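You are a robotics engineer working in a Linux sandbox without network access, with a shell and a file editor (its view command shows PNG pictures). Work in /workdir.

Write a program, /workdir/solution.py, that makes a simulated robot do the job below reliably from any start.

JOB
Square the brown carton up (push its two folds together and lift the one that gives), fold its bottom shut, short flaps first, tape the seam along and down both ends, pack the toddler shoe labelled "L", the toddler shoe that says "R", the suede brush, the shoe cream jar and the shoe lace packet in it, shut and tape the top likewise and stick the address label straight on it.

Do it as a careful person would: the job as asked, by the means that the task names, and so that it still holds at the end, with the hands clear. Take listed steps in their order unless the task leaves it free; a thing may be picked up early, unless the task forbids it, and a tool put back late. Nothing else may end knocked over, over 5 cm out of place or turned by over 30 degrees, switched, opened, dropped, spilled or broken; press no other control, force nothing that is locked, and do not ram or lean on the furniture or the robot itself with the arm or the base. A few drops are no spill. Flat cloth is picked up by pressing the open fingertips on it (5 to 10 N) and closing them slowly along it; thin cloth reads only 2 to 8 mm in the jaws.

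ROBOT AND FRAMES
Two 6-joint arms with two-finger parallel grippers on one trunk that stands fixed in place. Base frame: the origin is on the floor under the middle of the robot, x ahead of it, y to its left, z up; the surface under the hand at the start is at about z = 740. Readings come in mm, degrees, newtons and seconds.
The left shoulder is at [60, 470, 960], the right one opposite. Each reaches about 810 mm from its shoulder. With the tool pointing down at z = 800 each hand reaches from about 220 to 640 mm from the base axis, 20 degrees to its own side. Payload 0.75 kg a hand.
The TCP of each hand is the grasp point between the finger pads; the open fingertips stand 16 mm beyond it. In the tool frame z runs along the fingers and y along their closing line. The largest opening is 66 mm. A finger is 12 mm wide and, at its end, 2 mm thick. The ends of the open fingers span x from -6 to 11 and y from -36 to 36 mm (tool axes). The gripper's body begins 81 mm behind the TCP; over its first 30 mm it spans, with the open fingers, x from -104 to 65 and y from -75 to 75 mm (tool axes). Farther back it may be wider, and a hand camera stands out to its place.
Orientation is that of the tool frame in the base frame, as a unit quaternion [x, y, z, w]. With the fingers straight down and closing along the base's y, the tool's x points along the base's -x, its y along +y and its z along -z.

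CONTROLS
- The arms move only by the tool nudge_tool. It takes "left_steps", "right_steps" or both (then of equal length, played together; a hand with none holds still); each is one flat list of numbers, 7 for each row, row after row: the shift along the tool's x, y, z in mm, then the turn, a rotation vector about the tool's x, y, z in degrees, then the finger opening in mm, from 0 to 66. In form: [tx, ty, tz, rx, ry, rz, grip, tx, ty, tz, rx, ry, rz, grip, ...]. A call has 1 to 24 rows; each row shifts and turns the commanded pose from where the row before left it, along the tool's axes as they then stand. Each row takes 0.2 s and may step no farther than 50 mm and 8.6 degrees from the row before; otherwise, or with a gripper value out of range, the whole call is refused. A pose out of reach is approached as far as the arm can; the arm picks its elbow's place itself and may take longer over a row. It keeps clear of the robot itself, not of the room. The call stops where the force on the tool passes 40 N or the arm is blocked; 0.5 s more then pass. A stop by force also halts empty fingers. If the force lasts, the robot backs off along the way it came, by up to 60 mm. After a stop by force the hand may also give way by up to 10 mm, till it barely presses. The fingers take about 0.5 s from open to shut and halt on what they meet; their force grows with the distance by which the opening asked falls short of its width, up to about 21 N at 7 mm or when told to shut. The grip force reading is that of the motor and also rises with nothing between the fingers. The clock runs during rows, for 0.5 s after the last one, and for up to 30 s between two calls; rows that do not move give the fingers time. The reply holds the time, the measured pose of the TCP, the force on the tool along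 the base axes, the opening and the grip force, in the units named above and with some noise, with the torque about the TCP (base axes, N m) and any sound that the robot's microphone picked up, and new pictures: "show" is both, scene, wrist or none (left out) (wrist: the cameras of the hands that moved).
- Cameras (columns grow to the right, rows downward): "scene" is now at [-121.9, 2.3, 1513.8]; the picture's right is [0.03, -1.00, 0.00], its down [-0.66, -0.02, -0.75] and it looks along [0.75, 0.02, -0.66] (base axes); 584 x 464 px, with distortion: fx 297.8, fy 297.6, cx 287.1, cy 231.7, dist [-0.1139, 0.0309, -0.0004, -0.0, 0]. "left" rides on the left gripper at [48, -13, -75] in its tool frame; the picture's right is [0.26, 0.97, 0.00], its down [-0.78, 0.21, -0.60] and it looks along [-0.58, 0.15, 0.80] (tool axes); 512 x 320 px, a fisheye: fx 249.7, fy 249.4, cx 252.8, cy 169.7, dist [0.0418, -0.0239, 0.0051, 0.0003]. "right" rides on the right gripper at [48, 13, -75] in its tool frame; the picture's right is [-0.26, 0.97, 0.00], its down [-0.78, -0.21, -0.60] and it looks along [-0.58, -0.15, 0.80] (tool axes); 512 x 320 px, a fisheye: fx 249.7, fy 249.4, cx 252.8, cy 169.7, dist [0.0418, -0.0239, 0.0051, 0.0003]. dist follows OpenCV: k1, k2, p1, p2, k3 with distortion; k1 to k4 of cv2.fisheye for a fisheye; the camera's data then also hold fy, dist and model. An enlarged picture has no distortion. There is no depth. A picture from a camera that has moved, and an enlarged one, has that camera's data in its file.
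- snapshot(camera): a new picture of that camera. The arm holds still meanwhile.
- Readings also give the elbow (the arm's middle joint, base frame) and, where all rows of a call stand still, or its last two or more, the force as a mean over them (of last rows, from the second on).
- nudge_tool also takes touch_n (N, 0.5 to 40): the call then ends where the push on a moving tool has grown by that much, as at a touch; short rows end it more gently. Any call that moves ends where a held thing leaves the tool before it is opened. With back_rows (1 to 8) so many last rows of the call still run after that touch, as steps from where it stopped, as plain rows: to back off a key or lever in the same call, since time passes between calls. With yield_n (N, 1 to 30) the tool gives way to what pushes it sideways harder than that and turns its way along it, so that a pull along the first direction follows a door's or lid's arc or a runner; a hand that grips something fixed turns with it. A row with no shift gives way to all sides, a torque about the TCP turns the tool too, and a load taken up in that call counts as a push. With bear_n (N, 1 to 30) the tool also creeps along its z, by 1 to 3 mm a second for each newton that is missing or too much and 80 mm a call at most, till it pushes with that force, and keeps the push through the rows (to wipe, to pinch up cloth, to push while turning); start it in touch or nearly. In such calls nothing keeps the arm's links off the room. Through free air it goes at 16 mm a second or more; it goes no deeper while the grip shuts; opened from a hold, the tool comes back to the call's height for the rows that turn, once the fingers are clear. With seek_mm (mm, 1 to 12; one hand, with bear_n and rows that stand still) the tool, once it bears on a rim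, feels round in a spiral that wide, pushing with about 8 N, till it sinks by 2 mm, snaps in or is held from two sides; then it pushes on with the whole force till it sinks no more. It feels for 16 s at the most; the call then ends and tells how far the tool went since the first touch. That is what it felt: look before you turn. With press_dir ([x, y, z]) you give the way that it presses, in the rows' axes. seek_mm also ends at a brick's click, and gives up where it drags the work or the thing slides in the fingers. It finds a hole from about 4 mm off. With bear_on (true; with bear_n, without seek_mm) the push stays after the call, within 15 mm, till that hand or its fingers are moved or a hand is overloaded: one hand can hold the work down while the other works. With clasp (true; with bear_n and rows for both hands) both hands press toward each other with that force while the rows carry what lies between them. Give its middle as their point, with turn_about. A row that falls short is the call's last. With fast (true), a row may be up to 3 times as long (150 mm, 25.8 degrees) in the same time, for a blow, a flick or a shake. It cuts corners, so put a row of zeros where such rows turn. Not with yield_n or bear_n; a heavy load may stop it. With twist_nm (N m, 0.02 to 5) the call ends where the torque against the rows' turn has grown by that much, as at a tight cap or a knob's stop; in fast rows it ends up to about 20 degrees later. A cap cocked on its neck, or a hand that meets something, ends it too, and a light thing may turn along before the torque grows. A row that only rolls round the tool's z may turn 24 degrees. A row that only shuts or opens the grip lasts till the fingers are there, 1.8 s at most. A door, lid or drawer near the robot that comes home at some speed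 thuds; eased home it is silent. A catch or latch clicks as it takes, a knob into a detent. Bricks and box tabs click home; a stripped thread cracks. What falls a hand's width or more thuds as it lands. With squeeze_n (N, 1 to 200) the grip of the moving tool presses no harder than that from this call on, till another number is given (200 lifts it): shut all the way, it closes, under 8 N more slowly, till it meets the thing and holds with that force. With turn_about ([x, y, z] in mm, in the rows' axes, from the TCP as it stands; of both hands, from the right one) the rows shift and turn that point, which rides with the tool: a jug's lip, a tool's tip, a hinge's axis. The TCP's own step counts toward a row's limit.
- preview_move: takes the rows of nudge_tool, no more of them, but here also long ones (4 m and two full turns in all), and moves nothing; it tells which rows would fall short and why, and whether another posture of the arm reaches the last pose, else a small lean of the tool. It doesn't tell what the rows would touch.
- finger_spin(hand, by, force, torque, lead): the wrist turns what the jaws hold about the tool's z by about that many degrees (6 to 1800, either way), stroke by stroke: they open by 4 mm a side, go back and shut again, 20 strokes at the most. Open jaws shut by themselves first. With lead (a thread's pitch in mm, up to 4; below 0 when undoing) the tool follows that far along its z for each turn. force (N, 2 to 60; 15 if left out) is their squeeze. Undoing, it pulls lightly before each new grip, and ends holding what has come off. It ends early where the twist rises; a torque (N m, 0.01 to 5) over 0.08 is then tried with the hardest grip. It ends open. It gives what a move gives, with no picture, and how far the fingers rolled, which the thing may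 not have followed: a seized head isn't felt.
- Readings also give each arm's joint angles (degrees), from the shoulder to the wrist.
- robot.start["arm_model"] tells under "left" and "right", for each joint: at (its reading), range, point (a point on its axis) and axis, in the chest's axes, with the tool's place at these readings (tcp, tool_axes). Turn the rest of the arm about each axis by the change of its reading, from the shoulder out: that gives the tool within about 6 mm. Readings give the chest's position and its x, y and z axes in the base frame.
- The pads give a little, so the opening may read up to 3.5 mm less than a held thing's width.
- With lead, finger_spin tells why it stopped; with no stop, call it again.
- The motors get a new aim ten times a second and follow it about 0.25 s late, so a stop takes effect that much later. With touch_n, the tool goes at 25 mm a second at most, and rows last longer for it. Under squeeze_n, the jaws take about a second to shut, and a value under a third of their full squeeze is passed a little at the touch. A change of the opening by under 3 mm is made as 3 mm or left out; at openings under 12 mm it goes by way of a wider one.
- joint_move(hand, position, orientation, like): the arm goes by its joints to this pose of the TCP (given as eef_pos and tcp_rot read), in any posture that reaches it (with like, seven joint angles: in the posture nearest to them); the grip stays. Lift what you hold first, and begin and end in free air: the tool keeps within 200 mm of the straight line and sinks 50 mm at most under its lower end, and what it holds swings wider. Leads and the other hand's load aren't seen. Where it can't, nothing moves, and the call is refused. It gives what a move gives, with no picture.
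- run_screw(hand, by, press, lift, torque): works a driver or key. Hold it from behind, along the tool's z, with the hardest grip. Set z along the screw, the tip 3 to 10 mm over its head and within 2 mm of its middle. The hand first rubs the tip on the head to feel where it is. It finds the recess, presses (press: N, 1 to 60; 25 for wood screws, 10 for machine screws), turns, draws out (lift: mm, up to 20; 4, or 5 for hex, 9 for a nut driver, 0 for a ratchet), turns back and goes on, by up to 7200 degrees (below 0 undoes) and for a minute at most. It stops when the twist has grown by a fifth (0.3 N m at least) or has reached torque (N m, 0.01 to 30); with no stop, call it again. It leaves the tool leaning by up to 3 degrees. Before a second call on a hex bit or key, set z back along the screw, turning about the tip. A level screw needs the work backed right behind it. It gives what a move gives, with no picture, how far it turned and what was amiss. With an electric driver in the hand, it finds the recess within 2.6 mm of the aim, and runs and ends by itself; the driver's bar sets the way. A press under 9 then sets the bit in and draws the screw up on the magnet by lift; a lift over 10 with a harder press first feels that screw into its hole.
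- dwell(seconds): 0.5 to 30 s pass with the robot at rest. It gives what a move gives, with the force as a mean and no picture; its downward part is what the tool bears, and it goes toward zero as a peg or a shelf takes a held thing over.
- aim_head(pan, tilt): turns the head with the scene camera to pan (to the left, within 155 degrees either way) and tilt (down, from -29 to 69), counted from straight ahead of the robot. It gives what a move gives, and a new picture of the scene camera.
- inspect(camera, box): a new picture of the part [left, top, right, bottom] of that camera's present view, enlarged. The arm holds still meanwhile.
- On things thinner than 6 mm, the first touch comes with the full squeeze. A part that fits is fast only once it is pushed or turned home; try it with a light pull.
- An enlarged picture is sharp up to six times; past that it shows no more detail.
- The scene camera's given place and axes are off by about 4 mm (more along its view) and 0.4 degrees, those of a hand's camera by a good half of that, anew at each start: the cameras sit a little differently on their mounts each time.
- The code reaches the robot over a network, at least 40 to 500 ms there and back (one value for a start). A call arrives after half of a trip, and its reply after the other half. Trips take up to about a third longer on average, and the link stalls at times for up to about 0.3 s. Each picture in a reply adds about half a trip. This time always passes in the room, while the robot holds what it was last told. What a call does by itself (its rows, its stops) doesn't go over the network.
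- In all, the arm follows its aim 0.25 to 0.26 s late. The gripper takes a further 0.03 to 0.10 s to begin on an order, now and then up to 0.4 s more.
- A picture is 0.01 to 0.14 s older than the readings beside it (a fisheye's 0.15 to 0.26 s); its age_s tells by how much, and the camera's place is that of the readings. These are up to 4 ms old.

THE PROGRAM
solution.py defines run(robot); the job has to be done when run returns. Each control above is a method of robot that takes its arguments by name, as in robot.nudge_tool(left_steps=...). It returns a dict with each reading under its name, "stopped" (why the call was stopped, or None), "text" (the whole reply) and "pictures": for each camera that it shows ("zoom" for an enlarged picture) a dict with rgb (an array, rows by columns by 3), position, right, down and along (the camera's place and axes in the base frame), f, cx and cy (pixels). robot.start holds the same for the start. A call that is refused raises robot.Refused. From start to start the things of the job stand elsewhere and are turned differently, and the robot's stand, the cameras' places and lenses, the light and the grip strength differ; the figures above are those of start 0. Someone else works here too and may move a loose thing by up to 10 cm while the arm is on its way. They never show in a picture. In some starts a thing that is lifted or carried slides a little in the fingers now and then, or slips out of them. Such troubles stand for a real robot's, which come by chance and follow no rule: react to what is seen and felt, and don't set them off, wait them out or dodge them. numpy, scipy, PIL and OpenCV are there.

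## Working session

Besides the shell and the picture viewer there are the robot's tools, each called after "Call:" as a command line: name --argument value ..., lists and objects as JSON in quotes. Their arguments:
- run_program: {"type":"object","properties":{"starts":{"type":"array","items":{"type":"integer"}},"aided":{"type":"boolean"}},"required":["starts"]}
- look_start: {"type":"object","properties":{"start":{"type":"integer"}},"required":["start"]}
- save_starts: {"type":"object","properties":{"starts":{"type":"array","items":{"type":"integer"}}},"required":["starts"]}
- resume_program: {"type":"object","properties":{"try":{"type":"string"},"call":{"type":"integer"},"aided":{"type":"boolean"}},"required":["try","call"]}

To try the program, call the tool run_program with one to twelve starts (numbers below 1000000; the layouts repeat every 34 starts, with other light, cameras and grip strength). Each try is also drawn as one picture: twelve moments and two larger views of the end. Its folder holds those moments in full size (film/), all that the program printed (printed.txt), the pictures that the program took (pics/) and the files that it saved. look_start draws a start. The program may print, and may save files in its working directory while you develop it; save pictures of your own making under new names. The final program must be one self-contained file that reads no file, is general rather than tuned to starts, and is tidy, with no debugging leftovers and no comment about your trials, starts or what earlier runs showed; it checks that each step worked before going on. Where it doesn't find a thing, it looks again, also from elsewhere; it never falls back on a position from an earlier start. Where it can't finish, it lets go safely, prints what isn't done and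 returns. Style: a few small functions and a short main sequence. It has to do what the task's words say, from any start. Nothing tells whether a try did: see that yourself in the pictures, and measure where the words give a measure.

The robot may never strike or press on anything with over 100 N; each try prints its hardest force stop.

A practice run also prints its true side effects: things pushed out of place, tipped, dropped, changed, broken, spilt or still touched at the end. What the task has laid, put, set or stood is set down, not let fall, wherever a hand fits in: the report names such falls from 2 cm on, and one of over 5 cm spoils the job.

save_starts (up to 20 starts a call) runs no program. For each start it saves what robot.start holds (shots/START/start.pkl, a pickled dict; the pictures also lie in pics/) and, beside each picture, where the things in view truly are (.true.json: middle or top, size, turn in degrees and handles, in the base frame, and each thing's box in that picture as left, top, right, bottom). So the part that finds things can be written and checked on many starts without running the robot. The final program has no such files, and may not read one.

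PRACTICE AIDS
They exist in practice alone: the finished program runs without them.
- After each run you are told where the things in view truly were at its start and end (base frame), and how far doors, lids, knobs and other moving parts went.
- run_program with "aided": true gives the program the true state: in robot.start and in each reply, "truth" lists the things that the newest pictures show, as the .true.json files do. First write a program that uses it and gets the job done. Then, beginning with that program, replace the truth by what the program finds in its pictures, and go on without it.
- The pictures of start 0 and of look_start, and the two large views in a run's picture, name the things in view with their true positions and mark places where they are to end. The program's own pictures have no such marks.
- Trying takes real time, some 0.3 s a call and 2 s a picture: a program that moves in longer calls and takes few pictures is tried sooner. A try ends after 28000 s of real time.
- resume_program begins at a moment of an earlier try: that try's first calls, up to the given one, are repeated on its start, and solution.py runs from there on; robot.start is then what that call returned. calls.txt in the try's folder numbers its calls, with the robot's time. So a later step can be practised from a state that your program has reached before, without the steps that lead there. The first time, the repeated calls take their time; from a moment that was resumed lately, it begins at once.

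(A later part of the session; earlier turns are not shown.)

```bash
cd /workdir && cat src/f_carton.py src/f_track.py
```

```text
# ---------------------------------------------------------------- the carton

LYING = move_by(z=88.5) @ turn(LEFT, -90)
ON_FLAPS, UPRIGHT, LID = 137, 52, 54
FAR, NEAR, STARTED = 270, 90, 42


def hinge(wall, angle):
    """The frame of an upper flap, x out of its outer face and z along it; a wall is named by the way it faces."""
    return turn(UP, wall) @ pose((120, 0, 47) if wall % 180 else (85, 0, 50.5)) @ turn(LEFT, -angle)


def on_flap(wall, angle, up, along=0, off=5):
    return at(hinge(wall, angle), (off, along, up))


def panels(frame, upper, lower, shear=0):
    """Each wall with its two flaps, as boxes; the frame is the carton's middle, with x across the seam and y along it."""
    parts = []
    for wall, high, low in zip((0, 90, 180, 270), upper, lower):
        out, half, length = (120, 85, 82.5) if wall % 180 else (85, 120, 86.4)
        pivot = move_by(y=120 * sin(wall))
        side = frame @ (pivot @ turn(UP, shear) @ inv(pivot) if wall % 180 else pose(85 * cos(wall) * vec(cos(shear) - 1, sin(shear), 0)))
        parts.append(box(side @ turn(UP, wall), (out, -half - 2, -50.5), (out + 3.5, half + 2, 50.5)))
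        for flap in (hinge(wall, high), turn(UP, wall) @ turn(AHEAD, 180) @ turn(UP, -wall) @ hinge(wall, low)):
            parts.append(box(side @ flap, (0, 2.8 - half, 0), (3.5, half - 2.8, length)))
    return parts


def corners(boxes, step=999):
    return np.vstack([at(frame, shell(-half, half, step)) for frame, half in boxes])


def flaps(right=0, near=0, left=0, far=0):
    return vec(left, near, right, far)


SHUT, LOOSE = flaps(90, 90, 90, 90), flaps(47, 85, 47, 85)


def covered(eye, points, boxes, beyond=-5):
    """Which of the points, carried that far along their rays, lie behind one of the boxes."""
    frames, halves = map(np.array, zip(*boxes))
    start = ((eye - frames[:, None, :3, 3]) @ frames[:, :3, :3])
    far = np.linalg.norm(points - eye, axis=1)
    ray = ((points - eye) / far[:, None]) @ frames[:, :3, :3] + 1e-9
    ends = np.sort([(s * (halves[:, None] - 0.3) - start) / ray for s in (1, -1)], axis=0)
    return ((ends[0].max(2) < ends[1].min(2)) & (ends[0].max(2) < far + beyond)).any(0)


def free_edges(view, boxes, depth):
    """The points in sight on the panels' outlines that have nothing within depth behind them, those beside them, and their panels."""
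    outlines = [silhouette(view, corners([part]), 10) for part in boxes]
    on, out, along = (np.vstack(part) for part in zip(*((on, *outer) for on, outer in outlines)))
    owner, eye = np.repeat(range(len(boxes)), [len(on) for on, _ in outlines]), view.pose[:3, 3]
    across = np.cross(along - on, on - eye)
    across *= np.sign((across * (out - on)).sum(1, keepdims=True)) / np.linalg.norm(across, axis=1, keepdims=True)
    free = ~covered(eye, on, boxes) & ~covered(eye, on + 4 * across, boxes, depth) & np.isfinite(view.sample(view.hidden * 1.0, view.project(on)))
    return on[free], (out[free], along[free]), owner[free]


class Carton:
    """Where the squared carton is on the table, which way up, and how its walls and flaps stand."""

    def __init__(self, place, attitude, upper, lower):
        self.place, self.attitude, self.upper, self.lower = place, attitude, upper, lower
        self.shear, self.bend = -1.0, np.zeros(4)

    @property
    def frame(self):
        return self.place @ self.attitude

    def boxes(self, z=np.zeros(8)):
        frame = self.place @ move_by(*z[:2] * 20) @ turn(UP, z[2] * 8) @ self.attitude
        return panels(frame, self.upper + self.bend + 3 * z[4:], self.lower, self.shear + 3 * z[3])

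    def solid(self):
        """Its panels and the room between them, with a margin."""
        return self.boxes() + [box(self.frame, (-94, -129, -54 - 86 * cos(max(self.lower))), (94, 129, 54 + 86 * cos(max(self.upper))))]

    def match(self, view, image, reach, depth):
        """Moves it so that its free edges lie on those of the image, and gives the share of them that do."""
        boxes = self.boxes()
        on, outer, owner = free_edges(view, boxes, depth)
        own = np.einsum('nij,nj->ni', np.array([inv(frame) for frame, _ in boxes])[owner], np.c_[on, np.ones(len(on))])
        edges = find_edges(view, image, on, outer, reach, 0.1, either=depth < 99)
        residual = lambda z: misfit(view, np.einsum('nij,nj->ni', np.array([f for f, _ in self.boxes(z)])[owner, :3], own), edges)
        scale = view.f[0] / gap(view.pose, self.frame)
        z = improve(residual, np.zeros(8), scale * reach / 1.5, rounds=2)
        share = (np.abs(residual(z)) < 2.5 * scale).sum() / max(len(on), 40)
        self.place = self.place @ move_by(*z[:2] * 20) @ turn(UP, z[2] * 8)
        self.shear, self.bend = self.shear + 3 * z[3], self.bend + 3 * z[4:]
        return share

    def fitted(self, view, brown, light, start, jog):
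        """A copy that is fitted to the view from near that place on, with how well its edges agree: 1 at best."""
        fit = copy(self)
        fit.place, fit.shear, fit.bend = start @ move_by(*jog[:2]) @ turn(UP, jog[2]), self.shear + jog[3], np.zeros(4)
        for reach in (16, 12, 8):
            fit.match(view, brown, reach, 999)
        inner = [fit.match(view, light, reach, 12) for reach in (8, 5, 3, 2)][-1]
        fit.agreement = (inner + copy(fit).match(view, brown, 4, 999)) / 2
        return fit

    def find(self, view, reach):
        """The carton as the view shows it, within reach of where it was."""
        brown, (x, y) = cardness(view), self.place[:2, 3]
        light = np.log(cv2.GaussianBlur(view.rgb[..., 0] + np.float32(25), (0, 0), 1)) + brown / 2
        shape = [at(inv(self.place), corners([part])) for part in self.boxes()]
        turns = yaw_of(self.place) + np.arange(-reach // 12, reach // 12 + 1) * 3
        likely = likely_places(view, brown, shape, (x - reach, x + reach, y - reach, y + reach), turns, 5)[0][1]
        fits, jogs = [], np.vstack([np.zeros((2, 4)), np.random.default_rng(0).normal(0, (10, 10, 5, 5), (10, 4))])
        for n, jog in enumerate(jogs):
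            if all(fit.agreement < 0.88 - 0.03 * n for fit in fits):
                fits.append(self.fitted(view, brown, light, self.place if n % 2 else likely, jog))
        return max(fits, key=lambda fit: fit.agreement)


# ---------------------------------------------------------------- keeping track of what is where

WANTED = {'left': ('shoe', 'other shoe', 'brush', 'jar', 'packet'), 'right': ('gun', 'label')}
AREAS = {'left': (250, 850, 0, 650), 'right': (280, 720, -650, -80)}
LOOKOUTS = (470, 470), (560, 250), (680, 420), (340, 300), (620, 100)
SURE = {'shoe': 0.25, 'brush': 0.38, 'packet': 0.25, 'jar': 0.3, 'gun': 0.13, 'label': 0.35}


def kind_of(name):
    return name.split()[-1]


def note(rig, name, place=None):
    """Keeps where a thing lies; without a place, forgets it."""
    rig.places.pop(name, None), rig.blocks.pop(name, None)
    if place is not None:
        rig.places[name] = place
        rig.blocks[name] = (gun_boxes(raised(place, GUN_HIGH)) if name == 'gun' else
                            [box(place, (-57, -52, 0), (90, 52, 78))] if name == 'label' else [thing_box(kind_of(name), place)])


def sightings(rig, view, kind, window, strictness=1):
    """The poses of things of that kind on the table; what is in the carton or drawn on the leaflet does not count."""
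    view.hide(corners(rig.carton.boxes()))
    view.hide(at(rig.leaflet, shell((10, -205, 10), (60, 205, 290), 999)))
    return [place for sure, place in find(view, kind, window) if sure > SURE[kind] * strictness]


def take_stock(rig, view, names, window):
    """Notes each thing seen under the name of the nearest one known."""
    for kind in dict.fromkeys(map(kind_of, names)):
        free = [name for name in names if kind_of(name) == kind]
        for place in sightings(rig, view, kind, window)[:len(free)]:
            name = min(free, key=lambda name: gap(rig.places[name], place) if name in rig.places else 40)
            free.remove(name)
            note(rig, name, place)


def viewpoint(side, target, far):
    """A pose with room to spare from which the hand's camera sees the target."""
    views = (looking(side, target, far, 0, el, roll) for el in (70, 55, 40) for roll in (140, 90, 0))
    return max(views, key=lambda t: min(room(side, [t]), 12))


def look_round(rig, hand):
    """Looks for the things on that side with the scene camera, and for those still missing with the hand's camera."""
    side, window = SIDE[hand], AREAS[hand]
    names = [name for name in WANTED[hand] if name not in rig.packed]
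    missing = lambda: [name for name in names if name not in rig.places]
    take_stock(rig, rig.zoom(vec(np.mean(window[:2]), np.mean(window[2:]), TABLE + 30), 300), names, window)
    for x, y in LOOKOUTS:
        if missing():
            with suppress(Trouble):
                rig.go(hand, [viewpoint(side, vec(x, y * side, TABLE), 340)])
                take_stock(rig, rig.snap(hand), names, window)
    expect(not missing(), f'not to be found: {", ".join(missing())}')


def look_closely(rig, hand, name):
    """The pose of a thing as the hand's camera sees it, which has to be about where it was."""
    was = rig.places[name]
    x, y = was[:2, 3]
    seen = sightings(rig, rig.snap(hand), kind_of(name), (x - 120, x + 120, y - 120, y + 120), 0.65)
    place = min(seen, key=lambda t: gap(t, was), default=None)
    note(rig, name, place)
    expect(place is not None and gap(place, was) < 35, f'the {name} is not where it was')
    return place


def look_at(rig, hand, name):
    """Takes the hand's camera to a thing, after looking round for it if need be, and gives its pose."""
    if name not in rig.places:
        look_round(rig, hand)
    middle = at(rig.places[name], np.vstack(SHAPES[kind_of(name)]).mean(0))
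    rig.go(hand, [viewpoint(SIDE[hand], middle, 250 if name == 'gun' else 200)], grip=66)
    return look_closely(rig, hand, name)


def note_carton(rig, carton):
    rig.carton, rig.blocks['carton'] = carton, carton.solid()
    return carton


def carton_view(rig, carton):
    """The scene camera's view of the carton without the other things, some of which are of its colour."""
    view = rig.zoom(carton.frame[:3, 3], 270)
    for name in rig.places:
        view.hide(corners(rig.blocks[name]))
    return view


def look_at_carton(rig, reach=120):
    carton = rig.carton.find(carton_view(rig, rig.carton), reach)
    expect(carton.agreement > 0.4, 'the carton is not to be seen as it should be')
    return note_carton(rig, carton)


def unmoved(rig):
    """Checks, with the hands on their way, that the carton has stayed where it was."""
    now = rig.carton.find(carton_view(rig, rig.carton), 120)
    if now.agreement > 0.5 and gap(now.frame, rig.carton.frame) > 15:
        note_carton(rig, now)
        raise Trouble('the carton has been moved')


def confirm(rig, expected, otherwise, least=0.4):
    """Checks that the carton has gone from its last state to the expected one."""
    view = carton_view(rig, expected)
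    before, expected = rig.carton.find(view, 60), expected.find(view, 60)
    done = expected.agreement > max(before.agreement - 0.04, least)
    if done or before.agreement > 0.4:
        note_carton(rig, expected if done else before)
    expect(done, otherwise)


def confirm_flaps(rig, upper, otherwise):
    expected = copy(rig.carton)
    expected.upper = upper
    confirm(rig, expected, otherwise)
```

```bash
cd /workdir && cat src/g_fold.py
```

```text
# ---------------------------------------------------------------- squaring the carton and standing it up

FOLD_HIGH = 8.5


def both(poses):
    return {hand: poses(side) for hand, side in SIDE.items()}


def on_flat(flat, side, h):
    tip = at(flat, (0, 180 * side - 85, 11 + h))
    return point(tip, bearing(tip - shoulder(side)), 80)


def slide_flat(rig, flat, goal):
    """Draws the flat carton over the table under two fingertips."""
    way = densely([flat, goal], 2 + int(gap(flat, goal) / 30))
    for hand, side in SIDE.items():
        rig.go(hand, [on_flat(flat, side, 70)] + [on_flat(f, side, 0) for f in way], grip=0)
    unmoved(rig)
    rig.move(**both(lambda s: on_flat(flat, s, 15)))
    rig.settle(*SIDE)
    rig.move(speed=45, rest=1, **{hand: [arm.pushing(on_flat(f, arm.side, 0), -5 * UP) for f in way] for hand, arm in rig.arms.items()})
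    rig.move(**both(lambda s: on_flat(goal, s, 90)))


def at_left_fold(flat, a, out=0):
    """The left fingertips against the fold, and then up the wall and leaning back as it is raised by a."""
    share = np.interp(a, (44, 84), (0, 1))
    return flat @ point((-10, 121 + out - 30 * share * cos(a) + 2 * share, 30 * share), -90, 66 - 18 * share, -90)


def at_right_fold(flat, a, out=0):
    """The open right hand with its lower fingertip on the fold, the wall raised by a."""
    tip = (-10, -118 - 170 * cos(a) - 5.5 * sin(a) - out, max(168 * sin(a) - 4, FOLD_HIGH))
    return flat @ point(tip, 90 - 40 * sin(a), 74 - 19 * sin(a), 90 - 40 * sin(a)) @ move_by(y=30)


def on_tube(flat, h=0):
    return flat @ point((0, 20, 177 + h), -60, 64)


def opened(rig, flat, a):
    """Whether the tube is seen to stand open by a; if it has not given, the flat carton is lifted as a whole."""
    tube = Carton(flat, move_by(0, -85 * cos(a), 3.5 + 85 * sin(a)) @ turn(LEFT, -90), flaps(), flaps())
    tube.shear = a - 90
    seen = tube.find(carton_view(rig, tube), 24)
    return seen.agreement > 0.62 and seen.shear > tube.shear - 10


def meet_fold(rig, flat, high):
    """Pushes the right fingertip against the fold, anew with a better aim till it is that much higher than usual; gives the aim."""
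    aim = high
    for _ in range(4):
        rig.move(right=[raised(at_right_fold(flat, 0, out), aim) for out in (24, 18, -7)], speed=25, rest=1)
        miss = (rig.right.tcp - at_right_fold(flat, 0))[2, 3] - high
        if abs(miss) < 0.8:
            break
        aim -= np.clip(0.8 * miss, -1.5, 1.5)
    return aim


def lift_fold(rig, flat, higher):
    """Pushes the two folds together and lifts the right one; the right hand ends on the corner, pressing the tube down.

    The fold only gives if the fingertip meets it between its two layers, so both hands first feel for the table."""
    left, right, inward, flat = rig.left, rig.right, flat[:3, 1], flat @ move_by(y=9)
    angles = [0, 4, 8, 12, 16] + list(range(24, 89, 8)) + [90]
    landing = lambda h: {'left': raised(at_left_fold(flat, 0), h), 'right': raised(at_right_fold(flat, 0, 28), h - FOLD_HIGH)}
    rig.go('left', [landing(80)['left']] + [at_left_fold(flat, a) for a in angles], grip=0)
    rig.go('right', [landing(90)['right']] + [at_right_fold(flat, a) for a in angles], grip=60)
    unmoved(rig)
    rig.move(**landing(15))
    rig.settle(*SIDE)
    rig.move(speed=35, rest=1, **landing(-3))
    low, high = (np.clip((arm.tcp - arm.aim)[2, 3] - 3.2, -2.5, 2.5) for arm in (left, right))
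    rig.move(speed=25, left=landing(low)['left'])
    high = meet_fold(rig, flat, high + higher)
    squeeze = inward * np.interp(angles, (10, 24, 48), (20, 7, 1.5))[:, None]
    stop = [left.pushing(raised(at_left_fold(flat, a), low), -f) for a, f in zip(angles, squeeze)]
    arc = [right.pushing(raised(at_right_fold(flat, a), high * cos(a)), f) for a, f in zip(angles, squeeze)]
    rig.move(left=stop[:7], right=arc[:7], speed=30)
    if not opened(rig, flat, angles[6]):
        rig.move(left=[stop[5], at_left_fold(flat, 0, 3)], right=[arc[5], at_right_fold(flat, 8), at_right_fold(flat, 0, 15)], speed=50)
        raise Trouble('the folds do not give')
    rig.move(left=stop[7:], right=arc[7:], speed=70)
    corner = raised(at_right_fold(flat, 90), -8)
    rig.move(right=[corner, right.pushing(corner, -12 * UP, (0, 30, 16))], speed=30, rest=1)
    rig.move(left=[at_left_fold(flat, 90, 20), raised(at_left_fold(flat, 90, 70), 120)])


def take_over(rig, flat):
    """The left hand presses the tube down and frees the right one."""
    rig.go('left', [on_tube(flat, 70), on_tube(flat)], grip=0)
    rig.move(left=on_tube(flat, 14))
    rig.settle('left')
    rig.move(left=rig.left.pushing(on_tube(flat), -16 * UP), speed=30, rest=1)
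    rig.move(right=[raised(at_right_fold(flat, 90, 12), 10), raised(at_right_fold(flat, 90, 110), 40)], speed=80)


def lying_short(flat, side):
    """The way of a fingertip that folds a short bottom flap of the lying tube."""
    def finger(a):
        tip = on_flap(90 * side, a, np.interp(a, (30, 105), (66, 60)), side * np.interp(a, (15, 85), (-10, 25)), 6)
        return flat @ point(at(LYING, tip), -side * np.interp(a, (0, 105), (80, 56)), np.interp(a, (15, 85), (28, 17)), -30 * side)
    return [shifted(finger(-15), flat[:3, 1] * 40 * side + UP * 50)] + [finger(a) for a in range(-15, 106, 10)]


def fold_lying(rig, flat, hand):
    way = lying_short(flat, SIDE[hand])
    rig.go(hand, way, grip=0)
    rig.move(**{hand: way[1]})
    rig.settle(hand)
    rig.move(speed=55, rest=8, **{hand: way[2:]})
    rig.move(**{hand: [way[8], way[4], way[2], shifted(way[2], flat[:3, 1] * 60 * SIDE[hand] + UP * 140)]})


PINCH = point((86.75, -20, 95), -90, 65)


def raising(flat, goal):
    """The carton's poses from lying to standing on its top flaps, a little over the goal."""
    way = []
    for s in np.linspace(0, 1, 13):
        tipped = blend(flat, goal, s ** 1.5) @ turn(LEFT, -90 * max(0, 1 - 1.2 * s))
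        lowest = at(tipped, shell((-88.5, -123, -ON_FLAPS), (88.5, 123, 0), 999))[:, 2].min()
        way.append(raised(tipped, TABLE + min(200 * s, 20) - lowest))
    return way


def before_flap(flat):
    pinch = flat @ LYING @ PINCH
    return [raised(back(pinch, 72), 70), raised(back(pinch, 72), 5), raised(back(pinch, 58), 5)]


def stand_up(rig, flat, goal):
    """Pinches the upper long flap and stands the tube on its top flaps, bottom up."""
    way = [t @ PINCH for t in raising(flat, goal)]
    rig.park('right')
    rig.go('left', before_flap(flat) + way, grip=40)
    unmoved(rig)
    rig.move(left=before_flap(flat))
    rig.settle('left')
    rig.move(left=way[0])
    rig.settle('left')
    expect(1 < rig.jaws('left', 0) < 8, 'the long flap is not in the fingers')
    rig.move(left=way[1:], speed=100)
    rig.settle('left')
    rig.move(left=raised(goal, -4) @ PINCH, speed=40, rest=2)
    rig.jaws('left', 30)
    rig.move(left=[back(rig.left.aim, 80), shifted(back(rig.left.aim, 80), vec(0, 150, 30))])


# ---------------------------------------------------------------- shutting the flaps that point up

def on_short(work, side, a):
    """The right fingertip on the far short flap, the left one on the near flap."""
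    tip = on_flap(NEAR if side > 0 else FAR, a, np.interp(a, (60, 120), (66, 58)), -40 * side)
    lean = (-60, np.interp(a, (35, 110), (45, 58)), -90) if side > 0 else (-10, np.interp(a, (35, 110), (56, 68)))
    return work @ point(tip, *lean)


def sink_shorts(rig, work, start):
    """Folds both short flaps at once, so that the carton stays put, and well past level, so that they spring back less."""
    angles = np.linspace(start - 18, 124, 14)
    for hand, side in SIDE.items():
        rig.go(hand, [raised(back(on_short(work, side, angles[0]), 30), 20)] + [on_short(work, side, a) for a in angles], grip=0)
    unmoved(rig)
    rig.move(**both(lambda s: on_short(work, s, angles[0])))
    rig.settle(*SIDE)
    rig.move(speed=50, rest=15, **both(lambda s: [on_short(work, s, a) for a in angles]))
    rig.move(speed=90, **both(lambda s: [back(on_short(work, s, 100), 25), back(on_short(work, s, 60), 60)]))
    rig.move(**both(lambda s: shifted(rig.arms['left' if s > 0 else 'right'].aim, 110 * s * work[:3, 0] + 20 * UP)))


def wedge(work, s, h, lean=0):
    return work @ move_by(-15, s, 47 + h) @ turn(AHEAD, -lean) @ point((0, 0, 0), 180, 75)


def on_long_edge(work, side, a, press=14):
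    """A finger's flank on the edge of a long flap."""
    tip = on_flap(90 - 90 * side, a, 86.4, 82 if side < 0 else 45, 2) + UP * (8 - press)
    lean = (25, np.interp(a, (15, 55, 95), (10, 24, 40))) if side < 0 else (190, np.interp(a, (15, 90), (10, 22)), 180)
    return back(work @ point(tip, *lean), -20)


def fold_right_long(rig, work):
    """The left hand's open fingers hold both short flaps down till the right long flap is over them."""
    edge = lambda a, press=14: on_long_edge(work, -1, a, press)
    way = [wedge(work, 90, 150, 30), wedge(work, 10, 60, 14), wedge(work, 0, 15)]
    rig.go('right', [raised(back(edge(0), 90), 50), edge(0, -15)] + [edge(a) for a in range(0, 96, 10)], grip=0)
    rig.go('left', way + [wedge(work, 0, -35)], grip=66)
    unmoved(rig)
    rig.move(left=way)
    rig.settle('left')
    rig.move(left=wedge(work, 0, -34), speed=35)
    rig.move(right=edge(0, -15))
    rig.settle('right')
    rig.move(right=[edge(a) for a in (0, 5, 10, 15, 22, 30, 38, 45)], speed=35)
    rig.jaws('left', 20)
    rig.move(left=way[::-1] + [shifted(way[0], work[:3, 0] * 200)])
    rig.move(right=[edge(a) for a in range(55, 96, 10)], speed=45, rest=5)
    rig.move(right=[edge(70, -10), edge(50, -30), edge(50, -55)])


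def fold_left_long(rig, work):
    """Folds the left long flap down beside the right one; the left hand stays on both."""
    hold = lambda a, h=0: work @ point(on_flap(180, a, 58, 45) + UP * h, 25, 45)
    edge = lambda a, press=14: on_long_edge(work, 1, a, press)
    rig.go('left', [raised(back(edge(0), 90), 50), edge(0, -15)] + [edge(a) for a in range(0, 91, 10)], grip=0)
    rig.go('right', [hold(40, 45), hold(90, -10)], grip=0)
    unmoved(rig)
    rig.move(left=edge(0, -15), right=hold(40, 15))
    rig.settle(*SIDE)
    rig.move(right=[hold(a) for a in range(40, 91, 10)] + [hold(90, -10)], speed=45)
    rig.move(left=[edge(a) for a in (0, 5, 10, 15, 22, 30, 38, 45, 60, 75, 90)], speed=35, rest=1)
    away = back(raised(rig.right.aim, 40), 60)
    rig.move(right=[away, shifted(away, vec(-20, -120, 20))])


def turned(work, goal, a):
    """The line between the two hands, on the way of turning the carton over."""
    middle = blend(work, pose((*goal[:2, 3], work[2, 3]), goal[:3, :3]), np.interp(a, (20, 140), (0, 1)))
    return raised(middle, np.interp(a, (0, 12, 40, 140, 168, 180), (0, 45, 72, 72, 30, -9)) - 28)


def clasp(line, side, a=0, out=0):
    """A hand against a long wall, the left one rolled by a."""
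    if side < 0:
        return line @ point((-88.5 - out, 0, 12), 0, 28)
    return line @ turn(AHEAD, a) @ point((88.5 + out, 0, 0), 180, np.interp(a, (0, 90, 180), (17, 0, -13)), 180)


def carry(rig, way):
    """Clasps the carton between the open left hand and the right fingertips, and takes it along the way: (line, roll)."""
    hands = lambda n, out, h=0: both(lambda s: raised(clasp(way[n][0], s, way[n][1], out), h))
    for hand, side in SIDE.items():
        path = [hands(0, 50, 130)[hand], hands(0, 25)[hand]] + [clasp(line, side, a) for line, a in way]
        rig.go(hand, path, grip=66 * (side > 0))
    unmoved(rig)
    rig.move(**hands(0, 20))
    rig.settle(*SIDE)
    rig.move(speed=25, rest=1, **hands(0, -12))
    rig.move(speed=70, spin=30, **both(lambda s: [clasp(line, s, a, -12) for line, a in way[1:-1]]))
    rig.move(speed=30, rest=1, **hands(-1, -12))
    rig.move(speed=40, **hands(-1, 25, 4))
    rig.move(**hands(-1, 60, 180))


def turning(work, goal):
    """The left hand rolls the carton over, against the right fingertips as a pivot."""
    way = [(turned(work, goal, a), a) for a in (0, 4, 8, 12, *range(20, 165, 10), 168, 174, 180)]
    return way + [(raised(way[-1][0], -20), 180)]


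def moving(work, goal):
    """The left hand is rolled over for the upright carton, so that it clears the table."""
    h, roll = (-5, 0) if work[2, 3] > TABLE + 2 * UPRIGHT else (28, 180)
    way = [raised(t, 16) for t in densely([work, goal], 2 + int(gap(work, goal) / 25))]
    return [(raised(t, h), roll) for t in [work] + way + [raised(goal, -6)]]
```

```bash
cd /workdir && cat src/h_tape.py src/j_plan.py
```

```text
# ---------------------------------------------------------------- the tape gun

GUN_HIGH, ROLLER, GUN_LEAN = 29, vec(142, -51.5, -1), 55
GUN_POINTS = np.vstack([prism(circle(36, 7.5, 55), -25, 25), prism(circle(*ROLLER[:2], 11), -28, 28), shell((-153, -25, -19), (-27, -5, 17))])
HANDLE = np.vstack([prism(oblong(129 - 2 * x, 19.5 - 2 * y, -88.5, -16.8), z - 17.5, 17.5 - z)
                    for x, y, z in ((0, 4, 4), (4, 0, 4), (4, 4, 0), (1.7, 1.7, 1.7))])
OVER_FAR_END = (-150, 30, 5, -35)
FAR_END = [(-146, -52, -8, 2), (-108, -45, -16, 5), (-96, -24, -19, 6), (-76, 14, -24, 7)]
FAR_CORNER = [(-138, -3, -12), (-132, 24, 4)]
NEAR_CORNER = [(126, 4, 30, 2), (148, 8, 50)]
NEAR_END = [(145, -15, 76), (104, -15, 76, 7), (93, -50, 66, 7)]
CUT = [(140, -36, 60), (138, -36, 32), (168, -5, 25), (160, 70, 15), (60, 70, 10)]


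def gun_boxes(gun):
    roll = [box(gun @ move_by(36, 7.5) @ turn(UP, a), (-52, -24, -29), (52, 24, 26)) for a in (0, 45, 90, 135)]
    return roll + [box(gun, (-153, -27, -29), (-20, -5, 18)), box(gun, (30, -63, -29), (153, -10, 29))]


def on_gun(lean=GUN_LEAN, roll=180):
    """The hand on the handle, in the gun's frame."""
    return point((-47 + 16 * cos(lean), -15, -1 - 16 * sin(lean)), 0, lean, roll)


DRAWING = raised(on_gun(85, 0), 8)


def gun_at(work, s, h, tilt, t=0):
    """The gun with its roller s along the seam, h over it and t beside it, its nose tilted from straight down toward the far end."""
    return work @ move_by(t, s, LID + h) @ turn(AHEAD, -tilt) @ turn(UP, 180) @ turn(LEFT, 90) @ pose(-ROLLER)


def on_nose(gun, tip=0, yaw=0, pull=0):
    """The gun turned by yaw about its nose, drawn back by pull and tipped up on it."""
    nose = vec(148, -52, -GUN_HIGH)
    return gun @ pose(nose) @ turn(UP, yaw) @ move_by(-pull) @ turn(LEFT, tip) @ pose(-nose)


def tipping(gun):
    return [on_nose(gun, a, 0, 230 * (1 - cos(a))) for a in range(0, 57, 4)]


def carrying(gun, work):
    start, end = tipping(gun)[-1], gun_at(work, *OVER_FAR_END)
    return [raised(start, 25), raised(blend(start, end, 0.5), 25), end]


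def gun_round(gun, work):
    """All that the gun goes through, from the table to the near end of the seam."""
    keys = [FAR_END[0], (-105, -25, -22), (0, 0, 12), NEAR_END[1]]
    return tipping(gun) + densely(carrying(gun, work) + [gun_at(work, *key) for key in keys])


def shifting(gun, goal):
    """The hand's way as it draws the gun over the table on its nose."""
    way = [gun] + [on_nose(t, 3) for t in densely([gun, goal], 5)] + [goal]
    return [t @ DRAWING for t in way]


def drawing_ease(rig, gun, place):
    """The least room that the gun, and the hand that draws it, have on their way to the place."""
    return min(room(-1, shifting(gun, place)) + 4, ease(rig, 'right', densely([gun, place])[1:], 50, DRAWING, GUN_POINTS, -6))


def ready_place(rig, gun, work):
    """Where the gun had best lie to be picked up: where it is, unless the hand cannot follow it from there."""
    def eases(place):
        yield room(-1, [t @ on_gun() for t in gun_round(place, work)]) + 4
        yield clear_of_things(rig, at(place @ on_gun(), hand_points(50))) + 8
        yield clear_of_things(rig, np.vstack([at(t, GUN_POINTS) for t in tipping(place)[::2] + densely(carrying(place, work))])) + 6
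        yield 15 if place is gun else drawing_ease(rig, gun, place)
    others = [(7 + abs(yaw) / 8 + abs(pull) / 40 + aside / 30, shifted(on_nose(gun, 0, yaw, pull), -aside * LEFT))
              for yaw, pull, aside in product(range(-32, 17, 8), range(-40, 161, 40), (0, 30))]
    with rig.without('gun'):
        return best_place([(0, gun)] + others, eases)


def look_at_gun(rig):
    gun = raised(look_at(rig, 'right', 'gun'), GUN_HIGH)
    rig.gun_home = gun if rig.gun_home is None else rig.gun_home
    return gun


def grasp_gun(rig, way):
    """Takes the handle in a posture that suits the hand's whole way."""
    rig.go('right', [back(way[0], 90)] + way, grip=50)
    rig.move(right=back(way[0], 52))
    rig.settle('right')
    rig.move(right=way[0], speed=60)
    rig.settle('right')
    expect(17 < rig.jaws('right', 0) < 27, 'the handle of the tape gun is not in the fingers')


def let_gun_go(rig):
    rig.jaws('right', 45)
    rig.move(right=back(rig.right.aim, 100))


def shift_gun(rig, gun, goal):
    way = shifting(gun, goal)
    grasp_gun(rig, way)
    rig.move(right=way, speed=70, spin=20, rest=1)
    let_gun_go(rig)
    note(rig, 'gun', raised(goal, -GUN_HIGH))
    return look_at_gun(rig)


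def check_hold(rig):
    """Notes how the hand holds the gun, by the outlines of handle, hub and roll in its camera: the handle slides and pivots."""
    view, before = rig.snap('right'), rig.right.tcp @ inv(rig.hold)
    view.hidden[:] = 0
    r, g, b = cv2.split(cv2.GaussianBlur(view.rgb, (0, 0), 0.8) + np.float32(12))
    red, vivid = np.clip(3 * (r - g) / (r + g) - 0.4, 0, 1), np.clip(2.5 * (r - b) / (r + b) - 0.3, 0, 1)
    parts = (HANDLE, red), (prism(circle(36.5, 9, 38), 24), red), (prism(circle(36.5, 9, 55), -24, 24), vivid)
    placed = lambda z: before @ move_by(*z[:3] * (10, 2, 10) - (45, 15, 0)) @ turn(LEFT, 8 * z[3]) @ turn(UP, 5 * z[4]) @ move_by(45, 15)
    gun, fitting = fit_outlines(view, parts, placed, np.zeros(5), (14, 9, 5, 3, 2, 1.5), 3)
    expect(rig.right.width > 15 and fitting > 0.3, 'the tape gun is not in the fingers')
    rig.hold = inv(gun) @ rig.right.tcp
    return gun


def lift_gun(rig, gun, work):
    """Tips the gun up on its nose before lifting it, so that it does not pivot in the fingers."""
    rig.hold = on_gun()
    rig.move(right=[t @ rig.hold for t in tipping(gun)], speed=80, spin=25)
    rig.right.burden = vec(*at(inv(rig.hold), (25, 0, -4)), 4)
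    rig.move(right=[t @ rig.hold for t in carrying(gun, work)], speed=100, spin=30)
    check_hold(rig)


def bring_gun_back(rig, gun, work):
    """Takes the gun off the carton, wherever it is, to just over the place that it came from."""
    above, *way = carrying(gun, work)
    t, s, h = at(inv(work) @ rig.right.aim @ inv(rig.hold), ROLLER)
    if abs(t) < 50 and h < LID + 30 and s > -110:
        roll(rig, work, CUT[2:] if s > 110 else [(s, 50, 15, -30)], 90)
    try:
        rig.move(right=[t @ rig.hold for t in way[::-1] * int(abs(t) < 50) + [above]], speed=120, spin=35)
    except Trouble:
        rig.right.cargo = at(inv(rig.hold), GUN_POINTS)
        with rig.without('gun'):
            rig.go('right', [t @ rig.hold for t in [above] + tipping(gun)[::-1]])
    with suppress(Trouble):
        check_hold(rig)
    rig.move(right=above @ rig.hold)
    rig.settle('right')


def put_gun(rig, gun, work):
    """Sets the gun down nose first where it came from."""
    if rig.right.grip == 0 and rig.right.width > 15:
        bring_gun_back(rig, gun, work)
        rig.move(right=tipping(gun)[-1] @ rig.hold, speed=50)
        rig.right.unload()
        rig.move(right=[t @ rig.hold for t in tipping(gun)[::-1]], speed=80, spin=25, rest=1)
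    rig.right.unload()
    let_gun_go(rig)


def take_gun(rig, work):
    """Picks the gun up and gives the place that it came from."""
    gun = look_at_gun(rig)
    ready = ready_place(rig, gun, work)
    if ready is not gun:
        gun = shift_gun(rig, gun, ready)
    grasp_gun(rig, [t @ on_gun() for t in gun_round(gun, work)])
    with or_else(lambda: put_gun(rig, gun, work)):
        lift_gun(rig, gun, work)
        expect(at(rig.hold, (0, 0, 16))[2] < -7 + 2 * rig.fails, 'the tape gun has slid toward the fingertips')
    return gun


def roll(rig, work, keys, speed=40, force=0):
    way = [rig.right.pushing(gun_at(work, *key) @ rig.hold, -force * UP, at(inv(rig.hold), ROLLER)) for key in keys]
    rig.move(right=way, speed=speed, spin=25, rest=1)


def roll_down(rig, work):
    """Rolls down the near end, following the carton as it gives way; by as much less as the wall has made the gun droop in the jaws."""
    roll(rig, work, NEAR_END[:1], 60)
    shut, (high, low) = rig.right.width, np.array(NEAR_END[1:])
    roll(rig, work, [high], 35)
    roll(rig, work, [low + (high - low) * np.clip((rig.right.width - shut) / 2.6, 0, 1)], 35)


def roll_tape(rig, work):
    """Rolls the tape up the far end, along the seam and down the near end, and tears it off over the blade."""
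    beside = lambda h: work @ point((55, -10, LID + h), 185, 30, 180)
    roll(rig, work, FAR_END[:1], 80)
    rig.settle('right')
    roll(rig, work, FAR_END[1:], 35)
    roll(rig, work, FAR_CORNER, 60)
    check_hold(rig)
    roll(rig, work, [(-106, 19, 11)], 60)
    roll(rig, work, [(s, 11, 12, 4) for s in (-105, -75, -45, -15)], force=13)
    rig.move(left=[raised(rig.left.aim, 35), beside(25)])
    rig.move(left=beside(-14), speed=40)
    roll(rig, work, [(s, 11, 12, 4) for s in (15, 45, 75, 110)], force=13)
    roll(rig, work, NEAR_CORNER, 60)
    check_hold(rig)
    roll_down(rig, work)
    roll(rig, work, CUT[:2], 50)
    roll(rig, work, CUT[2:], 90)
    rig.move(left=[beside(40), shifted(beside(120), 140 * work[:3, 0])])


def tape_contrasts(view, face, stations):
    """How much the middle of a face differs in colour from its sides, at these stations along it."""
    channels = cv2.split(np.log(cv2.GaussianBlur(view.rgb, (0, 0), 0.8) + np.float32(10)))
    patch = lambda s, t: np.median([view.sample(c, view.project(at(face, shell((t - 6, s - 3, 0), (t + 6, s + 3, 0), 3)))) for c in channels], axis=1)
    return vec(*(np.fmin(*(size(patch(s, 11 * side) - patch(s, 40 * side)) for side in (1, -1))) for s in stations))


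def tape_on(rig):
    """Whether tape shows down both ends and along the seam; there, glare may hide it from one of the cameras."""
    lid = rig.carton.frame @ move_by(z=LID)
    near, far = (lid @ turn(UP, a) @ move_by(y=123.5) @ turn(AHEAD, -90) for a in (0, 180))
    front = rig.zoom(lid[:3, 3], 170)
    rig.go('right', [peering(-1, at(far, (0, 20, 0)), 160, lid @ point((0, 0, 0), 25, 50, -90))], grip=66)
    behind = rig.snap('right')
    ends = np.r_[tape_contrasts(front, near, (12, 30)), tape_contrasts(behind, far, (12, 30))]
    seam = np.fmax(*(tape_contrasts(view, lid, range(108, -109, -18)) for view in (front, behind)))
    return not (ends < 0.16).any() and (seam < 0.12).sum() < 4


# ---------------------------------------------------------------- where to work

USUAL = spot(375, -10, 62)


def clear_of_things(rig, points):
    return distance(points, sum(rig.blocks.values(), [STAND]))


def ease(rig, hand, path, width=0, hold=pose(), cargo=(), least=0):
    """The least room that this way of the hand, or of the cargo it holds, has to joint limits (degrees) and to things (mm)."""
    points = np.vstack([at(hold, hand_points(width)), np.reshape(cargo, (-1, 3))])
    return min(room(SIDE[hand], [t @ hold for t in path]), clear_of_things(rig, np.vstack([at(t, points) for t in path])) - least)


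def shutting_eases(rig, work):
    """The room for each of the tightest moves that shut and tape the carton where it stands."""
    yield clear_of_things(rig, corners(panels(work, flaps(), flaps(-8, -8, -8, -8)), 25)) - 10
    yield 2 * room(-1, [gun_at(work, *key) @ on_gun() for key in FAR_END + FAR_CORNER]) - 28
    for keys in (NEAR_CORNER + NEAR_END + CUT, [OVER_FAR_END] + FAR_END + FAR_CORNER + [(0, 0, 12)]):
        yield ease(rig, 'right', [gun_at(work, *key) for key in keys], 22, on_gun(), GUN_POINTS, -4)
    for hand, side in SIDE.items():
        yield ease(rig, hand, [on_short(work, side, a) for a in (30, 70, 124)])
        yield ease(rig, hand, [on_long_edge(work, side, a) for a in (0, 45, 90)])
    yield ease(rig, 'left', [wedge(work, 10, 60, 14), wedge(work, 0, -35)], 66)


def packing_eases(rig, work):
    for name in set(WANTED['left']) - set(rig.packed):
        yield room(1, lowering(work, kind_of(name), *slot(kind_of(name), rig.packed), 0)) + 2


def turning_eases(rig, high, low):
    for hand, side in SIDE.items():
        way = [raised(clasp(turned(high, low, a), side, a, 25 * (a % 180 == 0)), -20 * (a == 180)) for a in range(0, 181, 20)]
        yield ease(rig, hand, way, 66 * (side > 0), least=-8 * (side > 0))
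    yield from shutting_eases(rig, low)
    yield from packing_eases(rig, low)


def lying_eases(rig, flat, work):
    """The room for each of the moves that square the flat carton and stand it up at the place."""
    yield clear_of_things(rig, corners([flat_box(flat), box(flat, (-137, -124, 0), (137, 124, 177))], 25)) - 5
    yield ease(rig, 'left', [at_left_fold(flat, a, 10) for a in (0, 64, 90)], least=-6)
    yield ease(rig, 'right', [at_right_fold(flat, a, 18 * (a == 0) - 5) for a in range(0, 89, 22)], 60, least=-2)
    for hand, side in SIDE.items():
        yield ease(rig, hand, lying_short(flat, side)[::3] + lying_short(flat, side)[-1:], least=-5)
    yield ease(rig, 'left', [on_tube(flat)])
    yield ease(rig, 'left', before_flap(flat), 40)
    yield ease(rig, 'left', raising(flat, work), 0, PINCH, shell((-88, -123, -137), (88, 123, 0), 45))


def best_place(places, eases):
    """The place whose least ease, less its cost, is greatest; places are (cost, pose)."""
    best, top = None, -np.inf
    for cost, place in sorted(places, key=lambda p: p[0]):
        merit = 15 - cost
        for value in eases(place) if merit > top else ():
            merit = min(merit, value - cost)
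            if merit <= top:
                break
        if merit > top:
            best, top = place, merit
    return best


def choose_work_place(rig, height, usual, eases):
    places = [(abs(x - usual[0]) / 15 + abs(y - usual[1]) / 30 + abs(yaw - yaw_of(USUAL)) / 3, spot(x, y, yaw, height))
              for x, y, yaw in product(range(345, 416, 10), range(-55, 126, 15), range(46, 71, 4))]
    with rig.without('carton'):
        return best_place(places, eases)


def choose_flat_place(rig, flat, work):
    """Where to square the carton: where it lies if there is room enough."""
    places = [(0, flat)] + [(9 + abs(x - 400) / 40 + abs(dy) / 30 + abs(yaw - yaw_of(flat)) / 10, spot(x, flat[1, 3] + dy, yaw))
                            for x, dy, yaw in product(range(370, 491, 15), range(-60, 41, 10), range(-10, 21, 5))]
    with rig.without('carton'):
        return best_place(places, lambda place: lying_eases(rig, place, work))
```

```bash
cd /workdir && cat src/i_pack.py
```

```text
# ---------------------------------------------------------------- packing

GOODS = {'shoe': (130, 56, 44), 'brush': (95, 34, 28), 'packet': (75, 40, 22), 'jar': (52, 52, 38)}


def thing_box(kind, place):
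    length, width, height = GOODS[kind]
    return box(place, (-length / 2, -width / 2, 0), (length / 2, width / 2, height))


def grasp(kind, lean=0):
    """The hand on a thing, leaning back along its length by that much more than it will in the carton."""
    tip, el = {'shoe': ((-22, 0, 16), 76), 'jar': ((0, 0, 7), 90)}.get(kind, ((14, 0, 7), 90))
    return point(tip, 0, el - lean)


def nearing(kind, place, lean):
    """The hand's way to a thing, from where its camera sees it well."""
    hand = place @ grasp(kind, lean)
    return [peering(1, raised(place, 20)[:3, 3], 165, hand), raised(hand, 45), hand]


def plan_grasp(rig, name):
    """The best way to take the thing: (merit, its pose as the hand takes it, lean)."""
    kind, place = kind_of(name), rig.places[name]
    merit = lambda way: min(ease(rig, 'left', nearing(kind, *way), 66, least=-6), 14) - abs(way[1]) * 0.4
    turns = range(0, 360, 20) if kind == 'jar' else (0, 180)
    with rig.without(name):
        way = max(((place @ turn(UP, a), lean) for a in turns for lean in range(-15, 16, 5)), key=merit)
        return merit(way), *way


def slot(kind, packed):
    """The shoes lie side by side at the far end; the small things fill the near end from its sides to its middle."""
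    kinds = list(map(kind_of, packed))
    if kind == 'shoe':
        return 36 - 72 * kinds.count('shoe'), -46
    widths = [GOODS[k][1] for k in kinds + [kind] if k != 'shoe']
    across = (widths[-1] / 2 - 72, 72 - widths[-1] / 2, (widths[0] - widths[min(1, len(widths) - 1)]) / 2)[len(widths) - 1]
    return across, 54 if kind == 'jar' else 67


def lowering(work, kind, t, s, lean):
    """The hand's way down into the carton; it is tilted so that its body stays in the middle of the opening."""
    tilt = -0.46 * t
    rim = GOODS[kind][1] / 2 * abs(sin(tilt)) + GOODS[kind][0] / 2.5 * abs(sin(lean))
    hand = lambda share, h, lean: work @ move_by(t * share, s * share, h) @ turn(LEFT, tilt * share) @ turn(UP, -90) @ grasp(kind, lean)
    return [hand(0.3, 165, 10 if kind == 'shoe' else 20), hand(1, 48 + rim, 0), hand(1, -27 + rim, 0), hand(1, -47 + rim, 0)]


def pick(rig, name, place, lean):
    """Takes the thing as it lies at a last close look, and gives the hand's pose there."""
    kind = kind_of(name)
    rig.go('left', densely(nearing(kind, place, lean)), grip=66)
    seen = look_closely(rig, 'left', name)
    turned_by = wrap(yaw_of(seen) - yaw_of(place), 180) * (kind != 'jar')
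    expect(abs(turned_by) < 20, f'the {kind} has been turned')
    hand = spot(*seen[:2, 3], yaw_of(place) + turned_by) @ grasp(kind, lean)
    rig.move(left=raised(hand, 55))
    rig.settle('left')
    rig.move(left=hand, speed=80)
    rig.settle('left')
    expect(holds(rig.jaws('left', 0), kind), f'the {kind} is not in the fingers')
    note(rig, name)
    rig.left.cargo = at(inv(grasp(kind, lean)), corners([thing_box(kind, pose())], 40))
    return hand


def holds(width, kind):
    return GOODS[kind][1] * 0.55 < width < GOODS[kind][1] + 6


def set_down(rig, kind, way):
    """Follows the way with a thing in the fingers, lets it go at the end and comes back."""
    for t in way[1:-1]:
        rig.move(left=t, speed=100)
        rig.settle('left')
    rig.move(left=way[-1], speed=40, rest=1)
    expect(holds(rig.left.width, kind), f'the {kind} has slipped out of the fingers')
    rig.jaws('left', min(rig.left.width + 12, 66))
    rig.left.unload()
    rig.move(left=way[-3::-1], speed=120)


def carrying_one(rig, kind):
    return rig.left.grip == 0 and holds(rig.left.width, kind)


def put_back(rig, kind, hand):
    if carrying_one(rig, kind):
        rig.move(left=raised(rig.left.tcp, max(0, 990 - rig.left.tcp[2, 3])), speed=90)
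        rig.go('left', [raised(hand, 90), hand])
        set_down(rig, kind, [raised(hand, h) for h in (90, 25, 0)])


def drawings(kind, place):
    """Ways to draw a thing toward the left shoulder, pinched at its near end or raked from behind: (cost, (opening, hand, end))."""
    length, width, height = GOODS[kind]
    home = bearing(place[:3, 3] - shoulder(1))
    along = home + wrap(yaw_of(place) - home, 180) * (kind != 'jar')
    for el, skew, pull in product(range(36, 67, 5), range(-42, 29, 14), (60, 100)):
        cost, way = (100 - pull) / 14 + abs(skew) / 14, turn(UP, home + skew)[:3, 0] * -pull
        hand = spot(*place[:2, 3], along) @ point((37 - length / 2, 0, 8), np.clip(skew, -14, 14), el)
        yield cost, (66, hand, shifted(hand, way))
        c, s = abs(cos(along - home - skew)), abs(sin(along - home - skew)) + 1e-9
        behind = min(length / 2 * c + width / 2 * s, (width / 2 + 28 * c) / s) + 9 + 13 * cos(el) / sin(el)
        tip = at(spot(*place[:2, 3], home + skew), (behind, 0, height - 13))
        yield cost + 1, (44, point(tip, home + skew, el), point(tip + way, home + skew, el + pull / 5))


def drawing_path(hand, end):
    return densely([raised(hand, 60), hand, end, raised(end, 60)], 2)


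def plan_drawing(rig, name):
    """The best way to draw the thing to where the hand can take it from above: (merit, opening, hand, end)."""
    kind, place = kind_of(name), rig.places[name]

    def eases(way):
        opening, hand, end = way
        there = shifted(place, (end - hand)[:3, 3] * (1, 1, 0))
        yield ease(rig, 'left', drawing_path(hand, end), opening, least=-6)
        yield clear_of_things(rig, corners([thing_box(kind, there)], 20)) + 5
        yield max(0, distance(there[None, :3, 3], rig.blocks['carton']) - 30) / 4

    with rig.without(name):
        way = best_place(list(drawings(kind, place)), eases)
        return min(eases(way)), *way


def draw_in(rig, name):
    kind, _ = kind_of(name), look_at(rig, 'left', name)
    merit, opening, hand, end = plan_drawing(rig, name)
    expect(merit > -3, f'the {kind} is out of reach')
    rig.go('left', drawing_path(hand, end), grip=opening)
    rig.move(left=raised(hand, 50), speed=60)
    rig.settle('left')
    rig.move(left=hand, speed=50)
    rig.settle('left')
    note(rig, name)
    expect(opening < 66 or holds(rig.jaws('left', 0), kind), f'the {kind} is not in the fingers')
    rig.move(left=end, speed=50, rest=1)
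    rig.jaws('left', opening)
    rig.move(left=[shifted(end, (hand - end)[:3, 3] * 0.06 + 12 * UP), raised(end, 90)], speed=90)


# ---------------------------------------------------------------- the address label

LABEL_HIGH = 75


def label_corner(az):
    """Where the label's free end is pinched; fingers that come from the side keep farther from the feeder's edge."""
    return vec(np.interp(az, (45, 90), (-38, -47)), -17, 0)


def on_label(az, h=0, dx=0, pitch=8):
    """The fingers on the corner of the label, in the label's frame."""
    return pose(label_corner(az) + (dx, 0, h)) @ turn(LEFT, pitch) @ point((0, 0, 0), az, 0, 90)


def peeling(label, az):
    hand = label @ point(label_corner(az), az, 8, 90)
    pulled = lambda out, h: shifted(hand, h * UP - out * label[:3, 0])
    return [raised(back(hand, 60), 90), back(hand, 50), hand, pulled(25, 6), pulled(50, 60), pulled(0, 120)]


def laying(goal, az):
    """The hand's way down to the lid, and out from under the label."""
    down = [goal @ on_label(az, *key) for key in ((62, 8, 10), (44, 8, 10), (25, 3, 12), (8, 0, 14))]
    return down + [goal @ move_by(4, -34) @ on_label(az, 13, 0, 14), goal @ move_by(4, -50) @ on_label(az, 100, 0, 14)]


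def dab(goal, x, y=0, h=0):
    return point(at(goal, (x, y, h)), -88, 52)


def plan_label(rig, label, work):
    """Where the label goes, along the seam or else across it, and from which side it is pinched: (goal, azimuth)."""
    def eases(plan):
        goal, az = plan
        yield clear_of_things(rig, np.vstack([at(t, GRIPPER_POINTS) for t in laying(goal, az)])) + 3
        yield room(1, [dab(goal, 25, 0, 90), dab(goal, 48, -22), dab(goal, -48, -22)]) + 3
        yield room(-1, densely(peeling(label, az) + laying(goal, az), 2)) + 3
        with rig.without('label'):
            yield ease(rig, 'right', peeling(label, az), 26)
    goals = [(cost + abs(s) / 16, work @ move_by(t, s, LID) @ turn(UP, yaw))
             for cost, t, yaw in ((0, -42, -90), (7, -22, 0)) for s in range(-50, 26, 15)]
    return best_place([(cost + abs(az - 50) / 15, (goal, az)) for cost, goal in goals for az in range(10, 91, 10)], eases)


def take_label(rig, label, goal, az):
    way = peeling(label, az) + laying(goal, az)[:1]
    rig.go('right', densely(way + laying(goal, az)[1:]), grip=26)
    rig.move(right=way[1])
    rig.settle('right')
    rig.move(right=way[2], speed=50)
    rig.settle('right')
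    rig.jaws('right', 0)
    rig.move(right=way[3], speed=25)
    rig.move(right=way[4:], speed=90)


def label_over(rig, goal):
    """Whether something white hangs over that place on the lid."""
    view = rig.zoom(goal[:3, 3], 150)
    brown = view.sample(cardness(view), view.project(at(goal, shell((-26, 5, 58), (0, 28, 59), 4))))
    return np.mean(brown > 0.5) < 0.5


def lay_label(rig, goal, az):
    """Lowers the label's drooping end on the lid, pins it and draws the fingers out from under the other end."""
    way = laying(goal, az)
    rig.go('left', [dab(goal, 25, 0, 150), dab(goal, 25), dab(goal, 50), dab(goal, -50)], grip=0)
    rig.move(right=way[0])
    rig.settle('right')
    rig.move(right=way[1:4], speed=30)
    rig.move(left=dab(goal, 25, 0, 15))
    rig.settle('left')
    rig.move(left=rig.left.pushing(dab(goal, 25), -8 * UP), speed=30, rest=1)
    rig.jaws('right', 14)
    rig.move(right=way[4], speed=30)
    rig.move(right=way[5])
    rig.move(left=dab(goal, 25, 0, 40), speed=60)


def press_label(rig, goal):
    """Dabs the label down from end to end; stroking it would drag the carton along."""
    rig.go('left', [dab(goal, 25, 0, 40), dab(goal, 50), dab(goal, -50)], grip=0)
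    for x in (48, 3, -22, -46):
        pressed = rig.left.pushing(dab(goal, x), -6 * UP)
        rig.move(left=[dab(goal, x, 0, 20), pressed, pressed, dab(goal, x, 0, 20)], speed=60)
    rig.move(left=dab(goal, -46, 0, 120))


def label_straight(rig, goal):
    view, (x, y) = rig.zoom(goal[:3, 3], 150), goal[:2, 3]
    view.pose = spot(x, y, 0, LABEL_HIGH) @ inv(goal) @ view.pose
    sure, label = find(view, 'label', (x - 60, x + 60, y - 60, y + 60))[0]
    return sure > SURE['label'] and abs(yaw_of(label)) < 8
```

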